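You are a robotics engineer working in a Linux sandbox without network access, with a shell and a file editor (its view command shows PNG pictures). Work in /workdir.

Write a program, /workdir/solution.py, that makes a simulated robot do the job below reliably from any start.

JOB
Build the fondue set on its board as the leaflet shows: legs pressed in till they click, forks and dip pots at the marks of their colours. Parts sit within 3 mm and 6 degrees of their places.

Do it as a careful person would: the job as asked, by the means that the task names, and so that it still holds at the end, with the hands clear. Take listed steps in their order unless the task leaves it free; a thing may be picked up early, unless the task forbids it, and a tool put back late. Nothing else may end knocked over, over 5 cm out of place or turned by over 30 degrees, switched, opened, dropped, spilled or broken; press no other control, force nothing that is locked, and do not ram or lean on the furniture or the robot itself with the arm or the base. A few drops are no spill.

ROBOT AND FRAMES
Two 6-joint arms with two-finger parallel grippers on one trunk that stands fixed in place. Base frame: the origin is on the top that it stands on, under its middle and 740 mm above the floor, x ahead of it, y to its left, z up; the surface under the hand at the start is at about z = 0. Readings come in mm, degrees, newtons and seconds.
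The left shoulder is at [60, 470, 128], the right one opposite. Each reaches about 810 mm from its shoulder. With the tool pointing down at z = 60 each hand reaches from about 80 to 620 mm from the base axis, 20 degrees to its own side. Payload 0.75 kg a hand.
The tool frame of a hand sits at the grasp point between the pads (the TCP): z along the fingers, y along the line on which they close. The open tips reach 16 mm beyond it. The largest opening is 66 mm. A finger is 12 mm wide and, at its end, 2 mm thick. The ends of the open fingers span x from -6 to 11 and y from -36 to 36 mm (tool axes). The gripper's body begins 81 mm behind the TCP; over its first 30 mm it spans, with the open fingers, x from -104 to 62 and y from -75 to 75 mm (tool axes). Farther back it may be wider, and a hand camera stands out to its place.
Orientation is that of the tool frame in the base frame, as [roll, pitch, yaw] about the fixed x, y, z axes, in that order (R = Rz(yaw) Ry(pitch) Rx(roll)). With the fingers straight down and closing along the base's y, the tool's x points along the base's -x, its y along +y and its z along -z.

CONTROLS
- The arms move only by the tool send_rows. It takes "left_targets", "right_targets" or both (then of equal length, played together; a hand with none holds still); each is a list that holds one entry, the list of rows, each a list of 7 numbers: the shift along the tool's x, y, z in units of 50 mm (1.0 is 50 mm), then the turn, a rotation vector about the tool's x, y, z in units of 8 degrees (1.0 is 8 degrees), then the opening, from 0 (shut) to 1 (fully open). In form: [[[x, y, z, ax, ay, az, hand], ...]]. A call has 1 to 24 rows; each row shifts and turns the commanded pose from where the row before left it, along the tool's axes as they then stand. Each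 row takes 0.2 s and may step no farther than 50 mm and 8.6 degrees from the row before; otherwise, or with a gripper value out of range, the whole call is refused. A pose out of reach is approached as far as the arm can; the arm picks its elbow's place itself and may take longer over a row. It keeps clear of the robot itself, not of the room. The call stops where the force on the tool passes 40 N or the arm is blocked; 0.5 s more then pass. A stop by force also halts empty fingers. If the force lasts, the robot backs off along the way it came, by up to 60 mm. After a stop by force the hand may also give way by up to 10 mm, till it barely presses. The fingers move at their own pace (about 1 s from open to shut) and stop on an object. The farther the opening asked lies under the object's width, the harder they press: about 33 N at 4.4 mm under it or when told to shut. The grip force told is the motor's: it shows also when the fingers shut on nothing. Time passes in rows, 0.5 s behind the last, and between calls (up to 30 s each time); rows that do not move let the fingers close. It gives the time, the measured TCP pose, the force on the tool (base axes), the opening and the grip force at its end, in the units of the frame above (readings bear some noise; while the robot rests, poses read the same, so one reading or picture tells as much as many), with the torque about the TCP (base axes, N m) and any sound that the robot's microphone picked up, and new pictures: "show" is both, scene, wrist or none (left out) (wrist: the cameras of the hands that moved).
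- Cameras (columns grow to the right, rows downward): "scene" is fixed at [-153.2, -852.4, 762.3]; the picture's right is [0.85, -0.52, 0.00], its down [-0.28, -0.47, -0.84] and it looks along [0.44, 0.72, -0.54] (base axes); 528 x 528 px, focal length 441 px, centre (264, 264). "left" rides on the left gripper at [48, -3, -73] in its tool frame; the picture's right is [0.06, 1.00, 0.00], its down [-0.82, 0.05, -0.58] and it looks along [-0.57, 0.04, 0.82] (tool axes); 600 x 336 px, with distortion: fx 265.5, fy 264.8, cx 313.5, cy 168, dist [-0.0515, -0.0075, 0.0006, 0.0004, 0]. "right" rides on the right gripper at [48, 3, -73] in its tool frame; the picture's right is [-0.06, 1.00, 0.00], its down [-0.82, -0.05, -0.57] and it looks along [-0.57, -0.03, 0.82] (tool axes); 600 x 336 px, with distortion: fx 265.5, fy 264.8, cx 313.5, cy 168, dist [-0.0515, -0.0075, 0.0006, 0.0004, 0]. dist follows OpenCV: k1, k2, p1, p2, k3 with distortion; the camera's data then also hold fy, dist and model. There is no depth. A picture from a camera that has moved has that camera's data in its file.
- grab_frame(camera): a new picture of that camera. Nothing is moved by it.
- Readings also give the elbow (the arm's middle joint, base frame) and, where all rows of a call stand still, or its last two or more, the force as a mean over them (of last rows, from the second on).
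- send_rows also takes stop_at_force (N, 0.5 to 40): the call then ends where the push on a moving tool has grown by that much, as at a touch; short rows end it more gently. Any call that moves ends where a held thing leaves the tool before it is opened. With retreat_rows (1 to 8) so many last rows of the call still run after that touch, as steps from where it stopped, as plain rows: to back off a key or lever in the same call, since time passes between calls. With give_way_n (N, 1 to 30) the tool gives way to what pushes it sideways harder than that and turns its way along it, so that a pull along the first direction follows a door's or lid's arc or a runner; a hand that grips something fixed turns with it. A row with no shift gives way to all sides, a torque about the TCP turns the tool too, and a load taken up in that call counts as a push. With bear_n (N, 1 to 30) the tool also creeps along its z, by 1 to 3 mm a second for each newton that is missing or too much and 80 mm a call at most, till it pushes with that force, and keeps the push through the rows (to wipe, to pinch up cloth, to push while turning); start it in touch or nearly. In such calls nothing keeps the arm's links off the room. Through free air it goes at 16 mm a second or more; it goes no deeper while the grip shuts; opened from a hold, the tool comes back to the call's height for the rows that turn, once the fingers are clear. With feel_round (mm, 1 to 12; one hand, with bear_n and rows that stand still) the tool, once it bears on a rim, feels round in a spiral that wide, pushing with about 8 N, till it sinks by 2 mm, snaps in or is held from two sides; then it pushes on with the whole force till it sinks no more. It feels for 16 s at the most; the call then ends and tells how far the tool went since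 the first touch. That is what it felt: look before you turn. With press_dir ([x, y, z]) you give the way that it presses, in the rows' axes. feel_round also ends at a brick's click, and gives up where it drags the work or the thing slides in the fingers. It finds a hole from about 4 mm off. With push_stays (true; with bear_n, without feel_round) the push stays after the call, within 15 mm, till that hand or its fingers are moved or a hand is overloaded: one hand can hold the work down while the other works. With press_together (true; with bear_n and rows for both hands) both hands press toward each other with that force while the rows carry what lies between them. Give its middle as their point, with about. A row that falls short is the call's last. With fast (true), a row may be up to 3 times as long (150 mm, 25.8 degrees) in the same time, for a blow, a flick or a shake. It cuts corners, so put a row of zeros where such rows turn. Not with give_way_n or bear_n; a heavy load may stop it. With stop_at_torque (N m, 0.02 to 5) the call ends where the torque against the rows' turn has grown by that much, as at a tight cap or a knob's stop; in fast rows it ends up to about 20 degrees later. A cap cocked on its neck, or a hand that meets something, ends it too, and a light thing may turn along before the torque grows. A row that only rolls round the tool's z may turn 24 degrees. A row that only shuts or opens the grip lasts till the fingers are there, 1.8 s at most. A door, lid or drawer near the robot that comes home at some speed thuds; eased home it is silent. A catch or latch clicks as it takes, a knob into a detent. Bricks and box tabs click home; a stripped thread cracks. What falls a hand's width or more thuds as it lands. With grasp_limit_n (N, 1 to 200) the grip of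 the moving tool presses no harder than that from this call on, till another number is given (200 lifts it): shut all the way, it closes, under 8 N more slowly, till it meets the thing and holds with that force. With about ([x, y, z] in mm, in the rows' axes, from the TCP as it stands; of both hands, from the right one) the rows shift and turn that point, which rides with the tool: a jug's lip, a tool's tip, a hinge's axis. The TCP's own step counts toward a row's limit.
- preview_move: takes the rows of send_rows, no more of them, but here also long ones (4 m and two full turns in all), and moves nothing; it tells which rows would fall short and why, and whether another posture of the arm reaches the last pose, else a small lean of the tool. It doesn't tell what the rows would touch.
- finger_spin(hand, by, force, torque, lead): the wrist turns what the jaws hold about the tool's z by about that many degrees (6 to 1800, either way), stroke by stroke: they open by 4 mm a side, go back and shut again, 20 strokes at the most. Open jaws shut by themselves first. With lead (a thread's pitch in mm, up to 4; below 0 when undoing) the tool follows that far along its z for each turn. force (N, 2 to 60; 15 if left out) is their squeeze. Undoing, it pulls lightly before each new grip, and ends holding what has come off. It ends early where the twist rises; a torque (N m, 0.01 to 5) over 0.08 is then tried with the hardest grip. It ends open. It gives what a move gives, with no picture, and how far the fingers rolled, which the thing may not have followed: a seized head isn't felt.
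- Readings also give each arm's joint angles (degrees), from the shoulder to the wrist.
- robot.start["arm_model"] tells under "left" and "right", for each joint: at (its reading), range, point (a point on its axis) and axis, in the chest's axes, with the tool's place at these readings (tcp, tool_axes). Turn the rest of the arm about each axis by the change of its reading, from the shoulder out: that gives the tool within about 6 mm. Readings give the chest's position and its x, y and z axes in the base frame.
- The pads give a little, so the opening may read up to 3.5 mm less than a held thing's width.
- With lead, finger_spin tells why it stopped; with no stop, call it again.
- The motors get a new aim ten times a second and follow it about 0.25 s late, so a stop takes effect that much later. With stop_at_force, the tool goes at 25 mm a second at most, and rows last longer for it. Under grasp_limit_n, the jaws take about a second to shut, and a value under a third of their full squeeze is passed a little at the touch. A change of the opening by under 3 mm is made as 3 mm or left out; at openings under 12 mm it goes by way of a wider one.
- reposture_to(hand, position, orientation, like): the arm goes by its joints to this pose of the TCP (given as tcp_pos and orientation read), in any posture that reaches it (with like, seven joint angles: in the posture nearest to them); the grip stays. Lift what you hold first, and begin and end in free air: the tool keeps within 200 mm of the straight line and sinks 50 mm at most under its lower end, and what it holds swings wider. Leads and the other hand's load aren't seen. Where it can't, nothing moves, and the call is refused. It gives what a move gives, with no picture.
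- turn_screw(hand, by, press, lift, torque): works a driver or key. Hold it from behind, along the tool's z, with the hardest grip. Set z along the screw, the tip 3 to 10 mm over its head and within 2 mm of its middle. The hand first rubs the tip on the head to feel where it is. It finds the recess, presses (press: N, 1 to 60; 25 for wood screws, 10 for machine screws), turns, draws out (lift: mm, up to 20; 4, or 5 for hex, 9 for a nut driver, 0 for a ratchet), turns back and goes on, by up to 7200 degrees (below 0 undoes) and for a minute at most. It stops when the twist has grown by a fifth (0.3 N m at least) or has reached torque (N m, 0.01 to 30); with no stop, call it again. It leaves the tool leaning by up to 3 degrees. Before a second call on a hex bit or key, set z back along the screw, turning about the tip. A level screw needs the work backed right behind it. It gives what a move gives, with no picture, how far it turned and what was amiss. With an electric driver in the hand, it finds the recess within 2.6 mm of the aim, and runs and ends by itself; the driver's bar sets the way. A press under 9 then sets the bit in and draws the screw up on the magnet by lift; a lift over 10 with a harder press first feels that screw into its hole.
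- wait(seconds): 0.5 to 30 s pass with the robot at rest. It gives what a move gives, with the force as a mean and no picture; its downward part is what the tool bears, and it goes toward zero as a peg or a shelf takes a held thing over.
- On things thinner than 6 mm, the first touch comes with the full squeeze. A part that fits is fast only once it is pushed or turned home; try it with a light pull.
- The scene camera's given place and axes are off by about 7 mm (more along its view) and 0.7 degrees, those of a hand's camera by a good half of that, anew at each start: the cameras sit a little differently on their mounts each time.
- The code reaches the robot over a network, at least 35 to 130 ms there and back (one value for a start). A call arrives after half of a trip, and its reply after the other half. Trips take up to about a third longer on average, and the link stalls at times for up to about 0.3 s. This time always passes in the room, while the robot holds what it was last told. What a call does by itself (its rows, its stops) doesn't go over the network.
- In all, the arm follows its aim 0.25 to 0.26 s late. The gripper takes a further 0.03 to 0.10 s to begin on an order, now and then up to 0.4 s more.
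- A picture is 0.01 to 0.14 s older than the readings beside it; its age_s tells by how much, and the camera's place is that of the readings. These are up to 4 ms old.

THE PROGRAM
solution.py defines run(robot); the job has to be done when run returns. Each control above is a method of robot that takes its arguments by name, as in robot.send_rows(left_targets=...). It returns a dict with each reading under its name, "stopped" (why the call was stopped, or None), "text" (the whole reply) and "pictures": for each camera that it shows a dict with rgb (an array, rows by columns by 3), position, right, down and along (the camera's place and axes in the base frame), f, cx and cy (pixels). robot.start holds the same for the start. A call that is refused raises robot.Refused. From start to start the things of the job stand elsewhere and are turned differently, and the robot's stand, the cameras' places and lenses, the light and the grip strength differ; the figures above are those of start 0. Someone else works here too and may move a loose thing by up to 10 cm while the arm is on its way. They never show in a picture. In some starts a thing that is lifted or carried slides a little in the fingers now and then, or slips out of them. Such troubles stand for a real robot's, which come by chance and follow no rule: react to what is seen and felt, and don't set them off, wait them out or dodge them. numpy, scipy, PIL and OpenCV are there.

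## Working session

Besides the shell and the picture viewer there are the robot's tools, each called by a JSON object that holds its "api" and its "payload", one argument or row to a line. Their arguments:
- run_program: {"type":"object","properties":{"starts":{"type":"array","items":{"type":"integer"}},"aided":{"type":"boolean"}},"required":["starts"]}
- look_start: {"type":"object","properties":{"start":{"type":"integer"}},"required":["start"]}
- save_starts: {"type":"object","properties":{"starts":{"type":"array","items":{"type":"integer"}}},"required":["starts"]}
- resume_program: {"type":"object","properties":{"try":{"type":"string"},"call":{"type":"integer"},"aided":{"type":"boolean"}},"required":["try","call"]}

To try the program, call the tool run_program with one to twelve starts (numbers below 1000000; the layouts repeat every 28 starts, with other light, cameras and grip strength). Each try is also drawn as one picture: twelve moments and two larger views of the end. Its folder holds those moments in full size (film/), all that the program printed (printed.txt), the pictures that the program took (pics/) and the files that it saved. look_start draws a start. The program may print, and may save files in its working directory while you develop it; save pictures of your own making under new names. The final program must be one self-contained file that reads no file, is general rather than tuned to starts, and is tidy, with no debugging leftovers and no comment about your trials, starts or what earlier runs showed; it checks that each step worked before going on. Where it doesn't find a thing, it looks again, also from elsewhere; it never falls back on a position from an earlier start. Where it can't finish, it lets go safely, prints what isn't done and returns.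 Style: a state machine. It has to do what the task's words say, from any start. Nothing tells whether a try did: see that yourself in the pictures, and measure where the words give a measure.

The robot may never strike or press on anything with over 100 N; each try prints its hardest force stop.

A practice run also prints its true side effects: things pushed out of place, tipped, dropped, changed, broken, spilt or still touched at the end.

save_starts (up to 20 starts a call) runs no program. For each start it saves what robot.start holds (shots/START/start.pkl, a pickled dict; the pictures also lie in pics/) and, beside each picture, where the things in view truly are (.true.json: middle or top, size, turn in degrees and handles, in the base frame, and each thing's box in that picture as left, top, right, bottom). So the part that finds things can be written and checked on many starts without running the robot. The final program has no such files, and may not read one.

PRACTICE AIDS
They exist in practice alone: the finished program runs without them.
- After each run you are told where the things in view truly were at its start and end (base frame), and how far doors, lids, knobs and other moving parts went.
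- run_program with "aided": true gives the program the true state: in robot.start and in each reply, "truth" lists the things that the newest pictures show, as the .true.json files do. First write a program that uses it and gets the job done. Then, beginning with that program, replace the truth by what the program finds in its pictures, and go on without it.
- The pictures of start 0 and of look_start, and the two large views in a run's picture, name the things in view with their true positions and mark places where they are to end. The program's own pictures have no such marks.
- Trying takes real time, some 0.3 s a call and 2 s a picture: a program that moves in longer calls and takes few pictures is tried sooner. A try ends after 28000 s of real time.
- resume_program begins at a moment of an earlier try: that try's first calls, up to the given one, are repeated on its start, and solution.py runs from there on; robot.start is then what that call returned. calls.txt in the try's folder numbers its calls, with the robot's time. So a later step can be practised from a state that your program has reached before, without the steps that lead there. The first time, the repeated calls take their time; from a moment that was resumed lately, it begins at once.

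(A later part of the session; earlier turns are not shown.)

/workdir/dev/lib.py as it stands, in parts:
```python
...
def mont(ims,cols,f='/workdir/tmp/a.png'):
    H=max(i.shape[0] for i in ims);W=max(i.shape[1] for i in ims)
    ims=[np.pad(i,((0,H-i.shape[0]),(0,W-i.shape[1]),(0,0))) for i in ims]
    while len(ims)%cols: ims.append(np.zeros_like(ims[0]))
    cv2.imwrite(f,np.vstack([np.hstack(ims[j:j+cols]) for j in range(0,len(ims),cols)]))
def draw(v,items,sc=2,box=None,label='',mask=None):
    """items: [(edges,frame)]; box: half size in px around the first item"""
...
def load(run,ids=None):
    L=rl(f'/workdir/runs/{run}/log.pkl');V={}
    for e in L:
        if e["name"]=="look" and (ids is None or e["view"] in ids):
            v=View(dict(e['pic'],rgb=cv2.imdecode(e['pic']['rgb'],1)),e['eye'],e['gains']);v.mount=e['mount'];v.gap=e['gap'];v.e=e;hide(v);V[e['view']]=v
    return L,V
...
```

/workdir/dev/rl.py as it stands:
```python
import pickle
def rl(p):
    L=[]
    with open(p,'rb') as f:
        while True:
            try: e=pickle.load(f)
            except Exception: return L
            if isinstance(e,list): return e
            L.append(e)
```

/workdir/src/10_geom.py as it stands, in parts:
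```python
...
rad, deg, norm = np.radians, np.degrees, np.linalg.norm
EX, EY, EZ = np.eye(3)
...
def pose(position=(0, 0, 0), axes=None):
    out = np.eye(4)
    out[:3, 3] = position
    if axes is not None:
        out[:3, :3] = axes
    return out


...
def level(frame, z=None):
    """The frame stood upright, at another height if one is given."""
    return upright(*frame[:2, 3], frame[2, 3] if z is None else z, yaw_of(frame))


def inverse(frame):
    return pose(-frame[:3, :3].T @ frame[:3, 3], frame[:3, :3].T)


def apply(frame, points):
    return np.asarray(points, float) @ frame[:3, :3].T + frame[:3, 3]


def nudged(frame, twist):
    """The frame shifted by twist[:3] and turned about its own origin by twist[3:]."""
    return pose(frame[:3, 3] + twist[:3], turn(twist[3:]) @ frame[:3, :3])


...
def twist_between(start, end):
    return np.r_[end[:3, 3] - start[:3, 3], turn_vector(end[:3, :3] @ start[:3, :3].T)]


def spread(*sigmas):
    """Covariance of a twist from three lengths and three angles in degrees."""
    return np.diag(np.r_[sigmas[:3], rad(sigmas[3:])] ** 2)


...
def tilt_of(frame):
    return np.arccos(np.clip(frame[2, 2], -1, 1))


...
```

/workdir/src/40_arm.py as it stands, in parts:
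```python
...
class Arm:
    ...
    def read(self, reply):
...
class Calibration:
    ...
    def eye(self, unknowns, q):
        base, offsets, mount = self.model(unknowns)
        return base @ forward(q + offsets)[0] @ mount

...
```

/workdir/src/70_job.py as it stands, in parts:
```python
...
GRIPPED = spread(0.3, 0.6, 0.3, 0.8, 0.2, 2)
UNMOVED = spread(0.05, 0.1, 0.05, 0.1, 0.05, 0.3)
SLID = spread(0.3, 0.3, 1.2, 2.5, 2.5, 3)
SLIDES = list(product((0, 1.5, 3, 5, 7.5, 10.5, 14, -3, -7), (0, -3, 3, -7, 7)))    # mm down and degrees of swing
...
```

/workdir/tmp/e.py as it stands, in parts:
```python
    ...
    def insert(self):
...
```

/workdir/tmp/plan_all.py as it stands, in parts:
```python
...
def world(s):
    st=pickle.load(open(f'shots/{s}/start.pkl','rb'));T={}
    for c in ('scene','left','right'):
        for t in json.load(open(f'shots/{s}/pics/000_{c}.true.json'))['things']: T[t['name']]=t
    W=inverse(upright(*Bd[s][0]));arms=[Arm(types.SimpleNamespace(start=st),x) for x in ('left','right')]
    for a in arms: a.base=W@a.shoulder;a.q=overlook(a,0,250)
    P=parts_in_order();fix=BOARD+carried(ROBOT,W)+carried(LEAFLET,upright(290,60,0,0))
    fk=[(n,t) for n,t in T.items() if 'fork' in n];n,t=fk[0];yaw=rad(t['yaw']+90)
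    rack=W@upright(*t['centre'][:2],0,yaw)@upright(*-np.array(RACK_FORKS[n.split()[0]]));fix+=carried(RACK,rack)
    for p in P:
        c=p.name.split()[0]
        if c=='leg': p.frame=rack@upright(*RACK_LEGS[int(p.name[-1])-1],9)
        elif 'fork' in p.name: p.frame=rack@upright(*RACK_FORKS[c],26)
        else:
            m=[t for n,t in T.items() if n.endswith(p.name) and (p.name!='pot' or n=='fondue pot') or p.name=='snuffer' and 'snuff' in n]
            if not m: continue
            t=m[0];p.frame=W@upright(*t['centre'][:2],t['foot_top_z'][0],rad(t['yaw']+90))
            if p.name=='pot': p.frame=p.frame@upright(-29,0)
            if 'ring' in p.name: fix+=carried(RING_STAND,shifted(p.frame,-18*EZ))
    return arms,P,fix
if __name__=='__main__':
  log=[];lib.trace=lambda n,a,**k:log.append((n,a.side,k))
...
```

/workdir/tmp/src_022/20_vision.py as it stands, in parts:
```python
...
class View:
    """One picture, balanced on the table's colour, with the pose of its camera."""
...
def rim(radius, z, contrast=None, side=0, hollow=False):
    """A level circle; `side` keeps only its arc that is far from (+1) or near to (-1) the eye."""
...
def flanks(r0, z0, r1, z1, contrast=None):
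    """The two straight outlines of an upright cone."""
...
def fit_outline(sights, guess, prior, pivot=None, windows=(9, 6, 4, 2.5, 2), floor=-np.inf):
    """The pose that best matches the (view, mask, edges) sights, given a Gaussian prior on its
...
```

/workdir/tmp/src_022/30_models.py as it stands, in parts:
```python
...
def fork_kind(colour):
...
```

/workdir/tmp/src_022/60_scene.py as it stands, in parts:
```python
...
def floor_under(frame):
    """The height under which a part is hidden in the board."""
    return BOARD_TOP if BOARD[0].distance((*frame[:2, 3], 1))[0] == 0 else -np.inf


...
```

```bash
cd /workdir; export OMP_NUM_THREADS=1 OPENBLAS_NUM_THREADS=1; cat > tmp/fk_collect.py <<'E'
import sys;sys.path.insert(0,'/workdir/dev')
from lib import *
out=[]
for r in sorted(glob.glob('runs/02[123]_*')):
    if not os.path.exists(r+'/log.pkl'): continue
    L=rl(r+'/log.pkl');looks={e['view']:e for e in L if e['name']=='look'};st=part=None;cur=None
    for i,e in enumerate(L):
        if e['name']=='state': st,part=e['state'],e['part']
        if e['name']=='held':
            f=L[i+1];lk=looks[e['view']]
            if st=='GRASP': cur=dict(run=r[5:],part=part,seq=[]);out.append(cur)
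            if cur is None or cur['part']!=part: continue
            cur['seq'].append(dict(state=st,call=e['call'],view=e['view'],pic=lk['pic'],gains=lk['gains'],eye=f['eyes'][0],mask=f['masks'][0],guess=f['guess'],tool=e['tool'],gap=e['gap'],mount=e['mount'],fit=f['fit'],took=e['took'],scores=e['scores'],slid=e['slid'],
              truth=[t for t in lk['truth'] or [] if t['name'].startswith(part.split()[0]) and 'fork' in t['name']] if 'fork' in part else None,jam=False))
        if e['name']=='jam' and cur: cur['seq'][-1]['jam']=True
pickle.dump([o for o in out if 'fork' in o['part']],open('tmp/forks.pkl','wb'))
pickle.dump([o for o in out if 'fork' not in o['part']],open('tmp/others.pkl','wb'))
for o in out:
    if 'fork' in o['part']:
        s=o['seq']
        if any(x['took'] or x['jam'] for x in s) or s[0]['fit']['share']<.6:
            print(o['run'],o['part'],' '.join(f"{x['state'][:2]}{x['view']}:{x['fit']['share']:.2f}{'T%.0f'%x['slid'][4]*bool(x['took'])}{'J'*x['jam']}t{x['truth'][0]['tilt'] if x['truth'] and 'tilt' in x['truth'][0] else ''}" for x in s[:8]))
print(len([o for o in out if 'fork' in o['part']]))
E
python3 tmp/fk_collect.py
```

```text
021_start56 blue fork GR191:1.00t0 LI192:0.50t1 CA193:0.77t1 AL194:0.95t1 AL195:0.95t1 LO196:1.00t1 AL197:0.64t0 LO198:0.72T-0t0
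021_start56 yellow fork GR216:0.96t0 LI217:0.96t0 CA218:0.78t0 AL219:0.78t0 AL220:0.78t0 AL221:0.74t0 AL222:0.78t0 AL223:0.78t0
021_start56 red fork GR233:0.75t0 LI234:0.96t0 CA235:0.71t0 AL236:0.67t0 AL237:0.67t0 AL238:0.67t0 AL239:0.67t0 AL240:0.67t0
021_start59 purple fork GR174:0.58t0 LI175:0.89T1t1 CA176:0.92t1 AL177:0.88t0 AL178:0.92t1 AL179:0.92t1 AL180:0.88t1 AL181:0.88t0
021_start59 white fork GR207:0.70t0 LI208:1.00T0t2 CA209:0.96t2 AL210:0.96t2 AL211:0.96t2 AL212:1.00t2 AL213:1.00t2 LO214:1.00t2
021_start59 green fork GR240:0.57t0 LI241:0.88T1t0 CA242:0.64t1 AL243:0.68t1 LO244:0.76t1 AL245:0.36t1 AL246:0.36t1 LO247:0.36t1
021_start59 red fork GR274:0.72t0 LI275:0.84t0 CA276:0.62t1 AL277:0.60T2t1 AL278:0.60t2 AL279:0.72T-1t2 AL280:0.48t1 LO281:0.60t1
021_start62 white fork GR289:0.34t3 LI290:0.76T3t1 CA291:0.79t4 AL292:0.79t4 LO293:0.79Jt5 AL294:0.79t4 AL295:0.79t4 LO296:0.79Jt4
021_start62 white fork GR309:0.70t0 LI310:0.90T-0t4 CA311:0.81t3 AL312:0.84t4 AL313:0.87t3 AL314:0.87t3 AL315:0.87t3 LO316:0.87Jt2
021_start68 white fork GR176:0.65t0 LI177:1.00T1t1 CA178:0.96T-0t0 AL179:0.88t0 AL180:0.92t1 AL181:0.88t0 AL182:0.88t1 AL183:0.96t1
021_start68 yellow fork GR221:0.58t0 LI222:1.00T0t0 CA223:0.85t1 AL224:0.77t1 LO225:0.77t1 AL226:0.81t1 AL227:0.73t1 LO228:0.84t1
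021_start68 red fork GR233:0.78t1 LI234:0.91t0 CA235:0.74t0 AL236:0.70t0 LO237:0.74t0 AL238:0.83T1t1 AL239:0.83t1 LO240:0.84T1t0
022_start57 purple fork GR190:1.00t0 LI191:1.00t0 CA192:0.96T0t1 AL193:0.96t0 LO194:0.92t1 AL195:0.81t0 AL196:0.85t0 LO197:0.85t0
022_start57 blue fork GR213:0.54t0 LI214:0.84T1t0 CA215:0.64t0 AL216:0.76t1 LO217:0.68t1 AL218:0.84t0 AL219:0.80t1 LO220:0.68t0
022_start57 red fork GR251:1.00t0 LI252:1.00T-0t0 CA253:0.85t0 AL254:0.85t0 AL255:0.85t0 LO256:0.81t0 AL257:0.77t0 AL258:0.73t0
022_start61 purple fork GR177:0.83t0 LI178:1.00T1t1 CA179:1.00t1 AL180:0.96t1 LO181:0.96t1 AL182:0.83t1 LO183:0.96T1t0
022_start61 white fork GR188:0.76t0 LI189:0.68t0 CA190:0.68t0 AL191:0.80t0 LO192:0.72t0 AL193:0.60t0 LO194:0.88T0t2
022_start61 yellow fork GR225:0.48t0 LI226:1.00T1t0 CA227:0.65t1 AL228:0.70t1 AL229:0.74t1 LO230:0.74t1 AL231:0.87t1 LO232:0.61t0
022_start61 red fork GR237:0.70t1 LI238:0.96T1t0 CA239:0.71t1 AL240:0.48t1 LO241:0.54t1 AL242:0.61t1 LO243:0.84T1t1
022_start62 blue fork GR237:0.57t0 LI238:0.83T-2t0 CA239:0.52t2 AL240:0.52t1 AL241:0.52t2 AL242:0.52t1 LO243:0.52t1 AL244:0.69t1
022_start63 purple fork GR216:0.71t0 LI217:0.92T0t1 CA218:0.94t0 AL219:0.91t0 LO220:0.89t0 AL221:0.89t1 AL222:0.86t0 LO223:0.81t0
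022_start63 white fork GR228:0.91t0 LI229:0.88t1 CA230:0.81t1 AL231:0.67t1 AL232:0.76t1 AL233:0.76t0 LO234:0.64t0 AL235:0.74T0t0
022_start63 blue fork GR242:0.15t0 LI243:0.90T0t0 CA244:0.85T2t0 AL245:0.81T-3t3 AL246:0.83T5t1 AL247:0.56t5 AL248:0.51t5 AL249:0.56t5
022_start63 yellow fork GR291:0.88t0 LI292:0.88t0 CA293:0.81t1 AL294:0.88t0 LO295:0.94t0 AL296:0.81t1 AL297:0.97T1t1 LO298:0.75t1
022_start63 red fork GR303:1.00t0 LI304:0.97t0 CA305:0.87t1 AL306:0.87t0 AL307:0.90t0 LO308:0.84t0 AL309:0.58t1 AL310:0.59t1
022_start64 purple fork GR191:1.00t0 LI192:1.00t0 CA193:1.00t0 AL194:1.00t0 AL195:1.00t0 AL196:1.00t0 LO197:1.00t0 AL198:0.68t1
022_start64 blue fork GR227:0.50t0 LI228:1.00T0t0 CA229:0.86t1 AL230:0.68t0 AL231:0.77t0 AL232:0.73t0 LO233:0.64t0 AL234:0.32t0
022_start64 green fork GR243:0.50t0 LI244:1.00T1t1 CA245:0.79t1 AL246:0.75t1 AL247:0.67t1 LO248:0.50t1 AL249:0.25t0 LO250:0.54t0
022_start64 yellow fork GR255:0.64t0 LI256:1.00T1t0 CA257:0.77t1 AL258:0.77t1 AL259:0.73t1 AL260:0.77t1 AL261:0.73t1 LO262:0.68t1
022_start64 red fork GR269:0.77t0 LI270:0.91t0 CA271:0.45t1 AL272:0.45t0 AL273:0.45t0 LO274:0.45t0 AL275:0.68T1t0 AL276:0.77t1
022_start65 white fork GR179:0.88t0 LI180:0.96t0 CA181:0.88t1 AL182:0.83t0 LO183:0.92t0 AL184:0.83t1 AL185:0.88t1 LO186:1.00T1t2
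022_start65 green fork GR203:0.43t0 LI204:0.91T0t0 CA205:0.52t0 AL206:0.70t0 LO207:0.74t0 AL208:0.74t1 AL209:0.65t0 LO210:0.39t0
022_start65 red fork GR227:0.95t0 LI228:0.96t0 CA229:0.50t0 AL230:0.64t0 AL231:0.55t0 LO232:0.73t0 AL233:0.79T1t1 AL234:0.72t0
022_start67 blue fork GR227:0.57t0 LI228:0.43t0 CA229:0.74t0 AL230:0.67t0 LO231:0.54t0 AL232:0.33t0 AL233:0.22t0 AL234:0.39t0
022_start67 green fork GR240:0.68t0 LI241:0.96T0t0 CA242:0.62t0 AL243:0.62t1 AL244:0.58t0 AL245:0.58t0 AL246:0.58t1 LO247:0.58t0
022_start67 yellow fork GR255:0.67t0 LI256:0.92T1t0 CA257:0.60t1 AL258:0.56t1 AL259:0.64t1 LO260:0.52t1 AL261:0.80t1 LO262:0.64t1
022_start67 red fork GR267:0.41t0 LI268:1.00T0t0 CA269:0.57t0 AL270:0.65t0 AL271:0.52t0 LO272:0.48t0 AL273:0.52t1 AL274:0.54t0
022_start69 purple fork GR139:0.96t0 LI140:0.92t1 CA141:0.88t0 AL142:0.92t1 AL143:0.92t0 AL144:0.92t1 AL145:0.88t0 AL146:0.92t0
022_start69 white fork GR162:0.80t0 LI163:0.93T-1t1 CA164:0.81t1 AL165:0.89t0 AL166:0.89t0 AL167:0.81t0 AL168:0.86t0 AL169:0.89t0
022_start69 blue fork GR185:0.70t1 LI186:0.58T1t0 CA187:0.83T-1t1 AL188:0.75t1 LO189:0.50t1 AL190:0.50t0 AL191:0.50t1 LO192:0.42t0
022_start69 green fork GR197:0.70t0 LI198:0.71t0 CA199:0.42t1 AL200:0.42t0 LO201:0.38t0 AL202:0.29t0 AL203:0.56T1t0 AL204:0.38t1
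022_start69 red fork GR225:0.42t1 LI226:0.96T0t1 CA227:0.92t0 AL228:0.88t0 AL229:0.92t0 LO230:0.79t0 AL231:0.79t0 AL232:0.67t1
023_start69 purple fork GR71:1.00t0 LI72:0.96t0 CA73:0.88t0 AL74:0.77t0 LO75:0.77t0 AL76:0.88t1 AL77:0.77t1 LO78:0.89T2Jt0
023_start69 blue fork GR98:0.65t0 LI99:0.62T1t0 CA100:0.60T-1t2 AL101:0.56t0 AL102:0.56t0 LO103:0.80t0 AL104:0.46t0 AL105:0.56t0
023_start69 green fork GR111:0.56t0 LI112:0.96T1t1 CA113:0.41t0 AL114:0.44t1 AL115:0.48t1 LO116:0.41Jt2 AL117:0.37t1 LO118:0.78T1t0
023_start69 yellow fork GR126:0.54t0 LI127:0.92T0t1 CA128:0.83T0t1 AL129:0.75t2 AL130:0.75t1 LO131:0.71t1 AL132:0.71t2 AL133:0.75t1
023_start69 red fork GR139:0.50t1 LI140:0.62T6t1 CA141:0.62t6 AL142:0.59t6 AL143:0.59t6 LO144:0.38Jt7 AL145:0.50t6 AL146:0.50t6
77
```

```bash
cd /workdir; export OMP_NUM_THREADS=1 OPENBLAS_NUM_THREADS=1; cat > tmp/fk_eval.py <<'E'
import sys;sys.path.insert(0,'/workdir/dev')
from lib import *
F=pickle.load(open('tmp/forks.pkl','rb'))
def mk(x):
    v=View(dict(x['pic'],rgb=cv2.imdecode(x['pic']['rgb'],1)),x['eye'],x['gains']);m=np.unpackbits(x['mask'])[:336*600].reshape(336,600);return v,m
def step(x,held,kind,edges,first,W1,multi):
    tool=x['tool'];view,mask=mk(x)
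    axes,pinch=np.kron(np.eye(2),level(tool)[:3,:3]),apply(tool,kind.pads)
    expected,hinge=tool@held,tool[:3,1];sights=[(view,mask,edges)]
    def fitted(prior,down=0,swing=0,W=(4,2.5,2)):
        guess=nudged(pose(pinch),np.r_[-down*EZ,rad(swing)*hinge])@pose(-pinch)@expected
        return fit_outline(sights,guess,axes@prior@axes.T,pinch,W,floor_under(guess))
    def merit(fit):
        c=twist_between(pose(pinch),fit.frame@inverse(expected)@pose(pinch));return fit.score-0.4*(norm(c[:3])+deg(norm(c[3:])))
    took=False
    if first: fit=max((fitted(multi,W=w) for w in W1),key=merit)
    else:
        fit=fitted(UNMOVED);slid=max((fitted(SLID,*s) for s in SLIDES if s[0]<4),key=merit)
        if merit(slid)>1.1*fit.score+2.5: fit,took=slid,True
    if fit.matched>7 and fit.share>.35: held=inverse(tool)@fit.frame
    return held,fit,took
def edges_for(c,var):
    k=None if c=='white' else c;e=[flanks(6.95,106,6.9,135),flanks(6.9,135,6.3,153,k),rim(5,159.8,k,1)]
    if var=='old': return e+[rim(6.2,102,side=-1)]
    if var=='col': return e+[rim(6.2,102,k,-1)]
    if var=='allcol': return [flanks(6.95,106,6.9,135,k),*e[1:],rim(6.2,102,k,-1)]
def run_variant(var,W1,prior=GRIPPED,show=False):
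    R=[]
    for o in F:
        c=o['part'].split()[0];kind=fork_kind(c);ed=edges_for(c,var);s=o['seq'];held=inverse(s[0]['tool'])@s[0]['guess'];tips=[];tk=0;sh=[];te=[]
        for i,x in enumerate(s):
            if x['state']=='LOWER': break
            held,fit,took=step(x,held,kind,ed,i==0,W1,prior);tk+=took;tips.append(held[:3,3]);sh.append(fit.share)
            if x['truth'] and 'tilt' in x['truth'][0]: te.append(deg(tilt_of(x['tool']@held))-x['truth'][0]['tilt'])
        R.append((o['run'],c,tips[-1]-tips[0],tk,sh[0],np.mean(sh[1:]),te[-1] if te else 0,tips[-1]))
    d=np.array([r[2] for r in R]);print(var,W1,'took',sum(r[3] for r in R),'share0 %.2f'%np.mean([r[4] for r in R]),'n<.6',sum(r[4]<.6 for r in R),'share %.2f'%np.mean([r[5] for r in R]),'tip drift rms',np.sqrt((d**2).mean(0)),'tilt err rms %.2f'%np.sqrt(np.mean([r[6]**2 for r in R])),'>1.5:',[(r[0][-2:],r[1],round(r[6],1)) for r in R if abs(r[6])>1.5],flush=True)
    return R
if __name__=='__main__':
    W=(4,2.5,2)
    for a in sys.argv[1:]: eval(a)
E
(python3 tmp/fk_eval.py "run_variant('old',[W])" "run_variant('old',[(8,6,4,2.5,2)])" "run_variant('old',[W,(8,6,4,2.5,2)])" & python3 tmp/fk_eval.py "run_variant('col',[W])" "run_variant('col',[(8,6,4,2.5,2)])" "run_variant('allcol',[(8,6,4,2.5,2)])"; wait)
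```

```text
old [(4, 2.5, 2)] took 39 share0 0.76 n<.6 17 share 0.79 tip drift rms [3.03 0.83 1.08] tilt err rms 1.10 >1.5: [('59', 'white', np.float64(-1.9)), ('62', 'white', np.float64(2.8)), ('62', 'white', np.float64(-2.8)), ('63', 'blue', np.float64(-4.8)), ('69', 'red', np.float64(-5.8))]
col [(4, 2.5, 2)] took 38 share0 0.76 n<.6 14 share 0.80 tip drift rms [2.47 0.61 0.94] tilt err rms 0.70 >1.5: [('59', 'white', np.float64(-1.9)), ('62', 'white', np.float64(2.8)), ('62', 'white', np.float64(-2.8)), ('63', 'purple', np.float64(1.9))]
old [(8, 6, 4, 2.5, 2)] took 38 share0 0.78 n<.6 14 share 0.80 tip drift rms [3.07 0.8  1.09] tilt err rms 1.09 >1.5: [('59', 'white', np.float64(-1.9)), ('62', 'white', np.float64(2.8)), ('62', 'white', np.float64(-2.8)), ('63', 'blue', np.float64(-4.8)), ('69', 'red', np.float64(-5.8))]
col [(8, 6, 4, 2.5, 2)] took 34 share0 0.79 n<.6 12 share 0.81 tip drift rms [2.49 0.61 0.91] tilt err rms 0.68 >1.5: [('59', 'white', np.float64(-1.9)), ('62', 'white', np.float64(2.8)), ('62', 'white', np.float64(-2.8)), ('63', 'purple', np.float64(1.8))]
allcol [(8, 6, 4, 2.5, 2)] took 30 share0 0.79 n<.6 12 share 0.80 tip drift rms [2.74 0.61 1.14] tilt err rms 0.89 >1.5: [('59', 'white', np.float64(-1.9)), ('62', 'white', np.float64(2.8)), ('62', 'white', np.float64(-2.8)), ('63', 'purple', np.float64(2.1)), ('63', 'blue', np.float64(-4.9))]
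old [(4, 2.5, 2), (8, 6, 4, 2.5, 2)] took 37 share0 0.78 n<.6 14 share 0.79 tip drift rms [3.05 0.8  1.08] tilt err rms 1.10 >1.5: [('59', 'white', np.float64(-1.9)), ('62', 'white', np.float64(2.8)), ('62', 'white', np.float64(-2.8)), ('63', 'blue', np.float64(-4.8)), ('69', 'red', np.float64(-5.8))]
```

```bash
cd /workdir; export OMP_NUM_THREADS=1 OPENBLAS_NUM_THREADS=1; cat > tmp/fk2.py <<'E'
exec(open('tmp/fk_eval.py').read().split("if __name__")[0])
ims=[]
for o in F:
    c=o['part'].split()[0];kind=fork_kind(c);ed=edges_for(c,'col');s=o['seq'];h0=inverse(s[0]['tool'])@s[0]['guess']
    h1,f1,_=step(s[0],h0,kind,ed,True,[(8,6,4,2.5,2)],GRIPPED)
    if f1.share<.6 and len(s)>1:
        h2,f2,t=step(s[1],h1,kind,ed,False,None,None)
        P=pose(kind.pads);tw=lambda a,b:(twist_between(P,b@inverse(a)@P)*np.r_[1,1,1,57.3,57.3,57.3]).round(1)
        print(o['run'],c,'%.2f %.2f'%(f1.share,f2.share),t,tw(h0,h1),tw(h1,h2),'gap %.1f %.1f'%(s[0]['gap'],s[1]['gap']))
        if len(ims)<12:
            ims+=[draw(mk(s[0])[0],[(ed,f1.frame)],sc=1.8,box=85,label=o['run'][-2:]+c),draw(mk(s[1])[0],[(ed,f2.frame)],sc=1.8,box=85)]
mont(ims,4)
E
python3 tmp/fk2.py
```

```text
021_start59 purple 0.58 0.88 True [ 0.1  0.3 -0.1  0.4  0.1  0.1] [-0.   0.1  0.1 -0.3  0.8  0.1] gap 13.2 13.2
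021_start59 green 0.57 0.88 True [-0.3  0.2 -0.1 -0.3 -0.   0. ] [-0.1  0.2 -0.7  0.7  0.7 -0.5] gap 13.2 13.2
021_start62 white 0.34 0.62 True [-0.  0.  0.  0.  0.  0.] [ 1.3  0.1  2.7 -0.8  9.3  0.4] gap 13.1 13.1
022_start57 blue 0.54 0.88 True [-0.   0.3 -0.  -0.1 -0.   0. ] [-0.2  0.1 -0.2  0.2  0.8  0. ] gap 13.5 13.5
022_start62 blue 0.57 0.76 True [-0.3 -0.2 -0.1  0.1 -0.  -0.1] [ 0.1 -0.1  0.5 -0.2 -1.8 -0. ] gap 13.3 13.3
022_start63 blue 0.15 0.81 True [-0.  0.  0.  0.  0.  0.] [-0.3  0.5 -0.5 -0.3 -0.  -0.1] gap 13.3 13.3
022_start64 blue 0.48 1.00 True [-0.3 -0.1 -0.1  0.1 -0.  -0. ] [-0.2  0.1 -0.9  0.   0.3 -0.1] gap 13.3 13.3
022_start65 green 0.26 0.70 True [-0.  0. -0.  0.  0.  0.] [-0.3 -0.2 -1.5  0.2 -0.4  0.1] gap 13.2 13.2
022_start67 blue 0.57 0.39 False [ 0.1  0.1  0.  -0.3  0.   0. ] [ 0. -0. -0.  0.  0. -0.] gap 13.5 13.5
022_start67 red 0.52 1.00 True [-0.6  0.1 -0.3  0.  -0.1 -0. ] [-0.1 -0.  -0.7  0.3  0.4 -0. ] gap 13.5 13.5
022_start69 red 0.54 0.92 False [-0.2 -0.7 -0.2 -0.1  0.   0.1] [-0. -0. -0. -0.  0.  0.] gap 13.3 13.3
023_start69 red 0.46 1.00 True [-0.3 -0.2 -0.1  0.1 -0.   0. ] [-0.2 -0.6 -1.1 -0.9  0.4  1.3] gap 13.1 13.1
```

View /workdir/tmp/a.png

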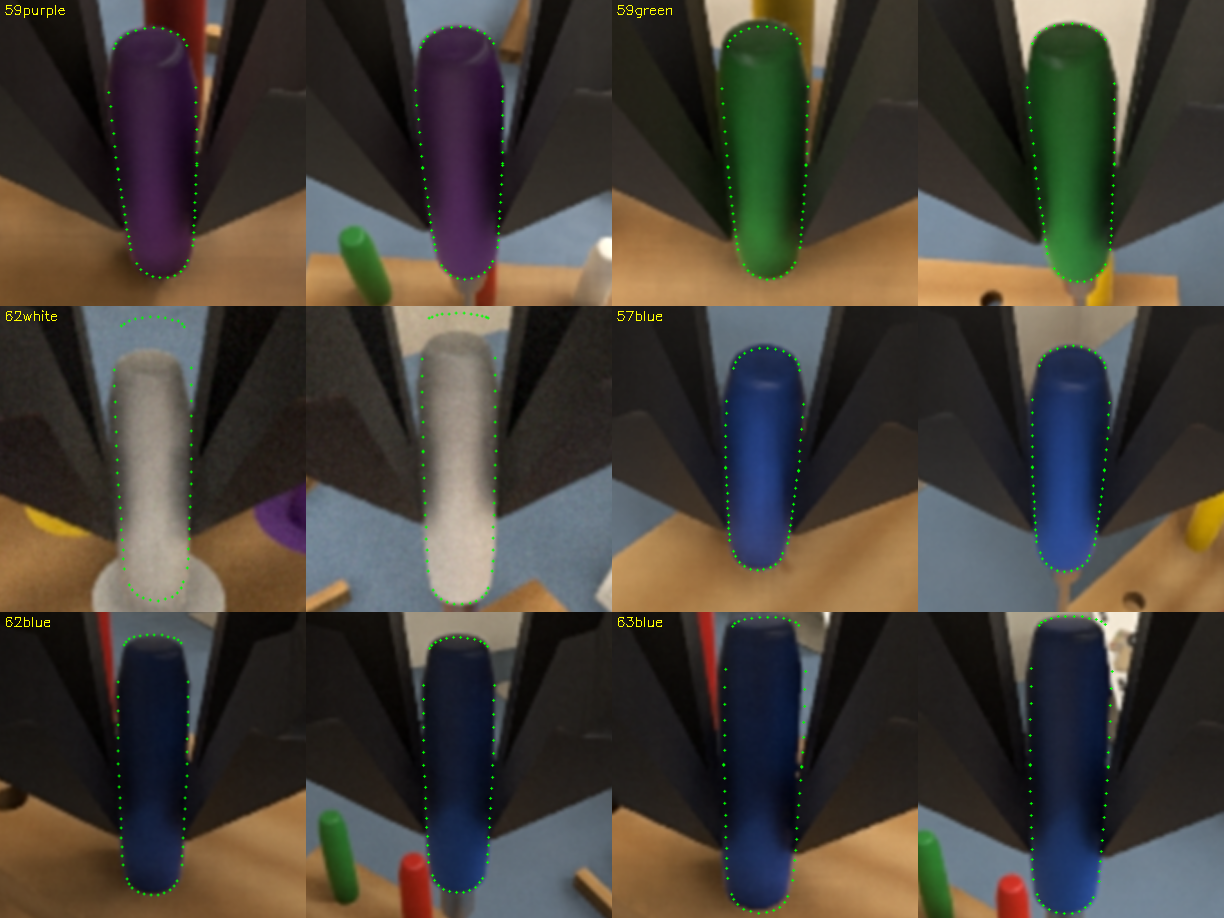

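```bash
cd /workdir; export OMP_NUM_THREADS=1 OPENBLAS_NUM_THREADS=1; sed -i "s/^F=pickle.load(open('tmp\/forks.pkl','rb'))/F=[o for o in pickle.load(open('tmp\/forks.pkl','rb')) if not (o['run']=='021_start62' and 'white' in o['part'])]/" tmp/fk_eval.py; (python3 tmp/fk_eval.py "run_variant('col',[(8,6,4,2.5,2)])" "run_variant('col',[(8,6,4,2.5,2)],spread(.3,.6,.7,.8,.2,2))" "run_variant('col',[W,(8,6,4,2.5,2)],spread(.3,.6,.7,.8,.2,2))" & python3 tmp/fk_eval.py "run_variant('col',[(8,6,4,2.5,2)],spread(.5,.6,1,.8,.2,2))" "run_variant('col',[(6,4,2.5,2)],spread(.5,.6,1,.8,.4,2))" "run_variant('old',[W])"; wait)
```

```text
col [(8, 6, 4, 2.5, 2)] took 32 share0 0.79 n<.6 11 share 0.81 tip drift rms [1.01 0.56 0.56] tilt err rms 0.51 >1.5: [('59', 'white', np.float64(-1.9)), ('63', 'purple', np.float64(1.8))]
col [(8, 6, 4, 2.5, 2)] took 23 share0 0.83 n<.6 7 share 0.81 tip drift rms [0.88 0.46 0.56] tilt err rms 0.50 >1.5: [('59', 'white', np.float64(-1.9)), ('63', 'purple', np.float64(1.8))]
col [(8, 6, 4, 2.5, 2)] took 26 share0 0.82 n<.6 8 share 0.82 tip drift rms [0.91 0.49 0.51] tilt err rms 0.49 >1.5: [('59', 'white', np.float64(-1.9))]
col [(6, 4, 2.5, 2)] took 23 share0 0.83 n<.6 7 share 0.81 tip drift rms [0.84 0.46 0.56] tilt err rms 0.50 >1.5: [('59', 'white', np.float64(-1.9)), ('63', 'purple', np.float64(1.9))]
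col [(4, 2.5, 2), (8, 6, 4, 2.5, 2)] took 26 share0 0.82 n<.6 8 share 0.81 tip drift rms [0.9  0.49 0.51] tilt err rms 0.46 >1.5: [('59', 'white', np.float64(-1.9))]
old [(4, 2.5, 2)] took 37 share0 0.76 n<.6 16 share 0.79 tip drift rms [2.04 0.81 0.82] tilt err rms 1.02 >1.5: [('59', 'white', np.float64(-1.9)), ('63', 'blue', np.float64(-4.8)), ('69', 'red', np.float64(-5.8))]
```

```bash
cd /workdir; export OMP_NUM_THREADS=1 OPENBLAS_NUM_THREADS=1; cat > tmp/fk3.py <<'E'
exec(open('tmp/fk_eval.py').read().split("if __name__")[0].replace(" if s[0]<4",""))
P2=spread(.3,.6,.7,.8,.2,2);var=sys.argv[1];E=[];tk=0
for o in F:
    c=o['part'].split()[0];kind=fork_kind(c);ed=edges_for(c,var);s=o['seq'];held=inverse(s[0]['tool'])@s[0]['guess']
    for i,x in enumerate(s):
        held,fit,took=step(x,held,kind,ed,i==0,[(8,6,4,2.5,2)] if var!='old' else [(4,2.5,2)],P2 if var!='old' else GRIPPED);tk+=took
        t=x['truth'];fr=x['tool']@held
        if t and 'tilt' in t[0] and x['state'] in('LOWER','ALIGN'):
            E.append((fr[2,3]-t[0]['foot_top_z'][0],deg(tilt_of(fr))-t[0]['tilt'],fr[2,3]<35,o['run'][-2:],c,x['view']))
for low in (0,1):
    e=np.array([x[:2] for x in E if x[2]==low]);print(var,'seated' if low else 'above',len(e),e.mean(0),e.std(0),[(x[3:],round(float(x[0]),1),round(float(x[1]),1)) for x in E if x[2]==low and (abs(x[0])>2.3 or abs(x[1])>2.2)][:9])
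print(tk)
E
(timeout 570 python3 tmp/fk3.py old & timeout 570 python3 tmp/fk3.py col; wait)
```

```text
col above 481 [-0.19  0.37] [1.03 1.62] [(('56', 'blue', 197), -1.6, 4.8), (('56', 'yellow', 226), -1.5, 4.9), (('56', 'yellow', 227), -1.2, 5.0), (('59', 'white', 212), 2.3, -1.8), (('59', 'white', 213), 2.4, -1.9), (('59', 'white', 214), 2.6, -1.9), (('59', 'blue', 229), 0.4, 7.8), (('59', 'blue', 230), 1.2, 8.0), (('59', 'blue', 231), 1.2, 8.0)]
col seated 75 [-0.89  1.1 ] [1.89 2.28] [(('56', 'blue', 198), -1.9, 4.9), (('56', 'yellow', 228), -0.8, 4.1), (('59', 'blue', 235), 0.6, 7.9), (('68', 'blue', 199), -0.9, 5.8), (('68', 'red', 240), -1.6, 6.1), (('57', 'green', 231), -7.8, 0.4), (('61', 'red', 243), -2.1, 5.2), (('64', 'yellow', 264), -2.2, 3.4), (('64', 'red', 278), -1.8, 4.1)]
100
old above 481 [-0.23 -0.31] [0.86 1.1 ] [(('59', 'white', 213), 2.4, -1.9), (('59', 'white', 214), 2.6, -1.9), (('63', 'blue', 246), 3.3, 4.5), (('63', 'blue', 247), 2.7, -4.8), (('63', 'blue', 248), 2.6, -4.7), (('63', 'blue', 249), 2.2, -4.8), (('63', 'blue', 250), 2.6, -4.1), (('63', 'blue', 251), 2.8, -4.7), (('63', 'blue', 265), 3.4, 1.6)]
old seated 75 [-0.49 -0.13] [0.88 0.77] [(('64', 'blue', 238), -2.4, -0.6), (('67', 'green', 250), -4.9, 1.8)]
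91
```

```bash
cd /workdir; export OMP_NUM_THREADS=1 OPENBLAS_NUM_THREADS=1; cat > tmp/fk3.py <<'E'
exec(open('tmp/fk_eval.py').read().split("if __name__")[0].replace(" if s[0]<4",""))
P2=spread(.3,.6,.7,.8,.2,2)
for var in sys.argv[1:]:
  E=[];tk=0
  for o in F:
    c=o['part'].split()[0];kind=fork_kind(c);s=o['seq'];held=inverse(s[0]['tool'])@s[0]['guess']
    for i,x in enumerate(s):
        ed=edges_for(c,'old')
        if var=='both': ed=ed+edges_for(c,'col')[-1:]*(c!='white')
        if var=='early' and x['state'] in ('GRASP','LIFT'): ed=edges_for(c,'col')
        if var=='ferrule': ed=ed+[flanks(1.7,60,1.7,84)]
        held,fit,took=step(x,held,kind,ed,i==0,[(8,6,4,2.5,2)],P2);tk+=took
        t=x['truth'];fr=x['tool']@held
        if t and 'tilt' in t[0] and x['state'] in('LOWER','ALIGN'):
            E.append((fr[2,3]-t[0]['foot_top_z'][0],deg(tilt_of(fr))-t[0]['tilt'],fr[2,3]<35,o['run'][-2:],c,x['view']))
  for low in (0,1):
    e=np.array([x[:2] for x in E if x[2]==low]);print(var,'seated' if low else 'above',len(e),e.mean(0),e.std(0),{x[3:5]:(x[5],round(float(x[0]),1),round(float(x[1]),1)) for x in E[::-1] if x[2]==low and (abs(x[0])>2.3 or abs(x[1])>2.2)})
  print(tk,flush=True)
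E
(timeout 570 python3 tmp/fk3.py none early & timeout 570 python3 tmp/fk3.py both ferrule; wait)
```

```text
none above 481 [-0.12 -0.23] [0.83 1.1 ] {('69', 'red'): (142, -2.3, -5.9), ('67', 'green'): (248, -5.6, 0.5), ('64', 'purple'): (201, -1.4, 4.5), ('63', 'blue'): (246, 3.3, 4.5), ('59', 'white'): (212, 2.3, -1.8)}
none seated 75 [-0.37 -0.06] [0.83 0.8 ] {('67', 'green'): (250, -4.7, 2.9)}
78
both above 482 [-0.21  0.14] [1.68 1.49] {('67', 'green'): (248, -7.8, 1.8), ('67', 'blue'): (233, -4.7, 4.0), ('67', 'purple'): (206, -1.4, 4.7), ('64', 'red'): (277, -2.1, 4.5), ('64', 'blue'): (235, -8.1, 0.2), ('64', 'purple'): (199, -1.9, 5.1), ('63', 'blue'): (246, 3.3, 4.6), ('61', 'red'): (242, -1.4, 4.5), ('68', 'green'): (214, -7.8, 0.2), ('59', 'blue'): (229, -8.6, 0.3), ('59', 'white'): (212, 2.3, -1.8), ('59', 'purple'): (187, -1.7, 5.9), ('56', 'blue'): (197, -1.4, 4.7)}
both seated 74 [-0.79  0.31] [1.89 1.45] {('67', 'green'): (250, -6.9, 4.8), ('67', 'blue'): (235, -4.9, 3.8), ('67', 'purple'): (207, -1.3, 5.3), ('64', 'red'): (278, -1.8, 4.6), ('64', 'blue'): (238, -8.7, 0.2), ('61', 'red'): (243, -1.7, 2.5), ('68', 'green'): (216, -7.4, 5.4), ('59', 'blue'): (235, -8.4, 0.1)}
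89
early above 481 [-0.04 -0.11] [0.69 0.78] {('63', 'blue'): (246, 3.3, 4.5), ('59', 'white'): (212, 2.3, -1.8)}
early seated 75 [-0.34 -0.09] [0.68 0.74] {('64', 'blue'): (238, -2.3, -0.5)}
79
ferrule above 481 [-0.03  0.07] [0.75 1.01] {('69', 'blue'): (101, -1.1, 5.9), ('69', 'white'): (90, -0.4, 4.6), ('63', 'blue'): (246, 3.3, 5.0), ('59', 'white'): (214, 2.5, -1.6)}
ferrule seated 75 [-0.31 -0.03] [0.63 0.69] {}
71
```

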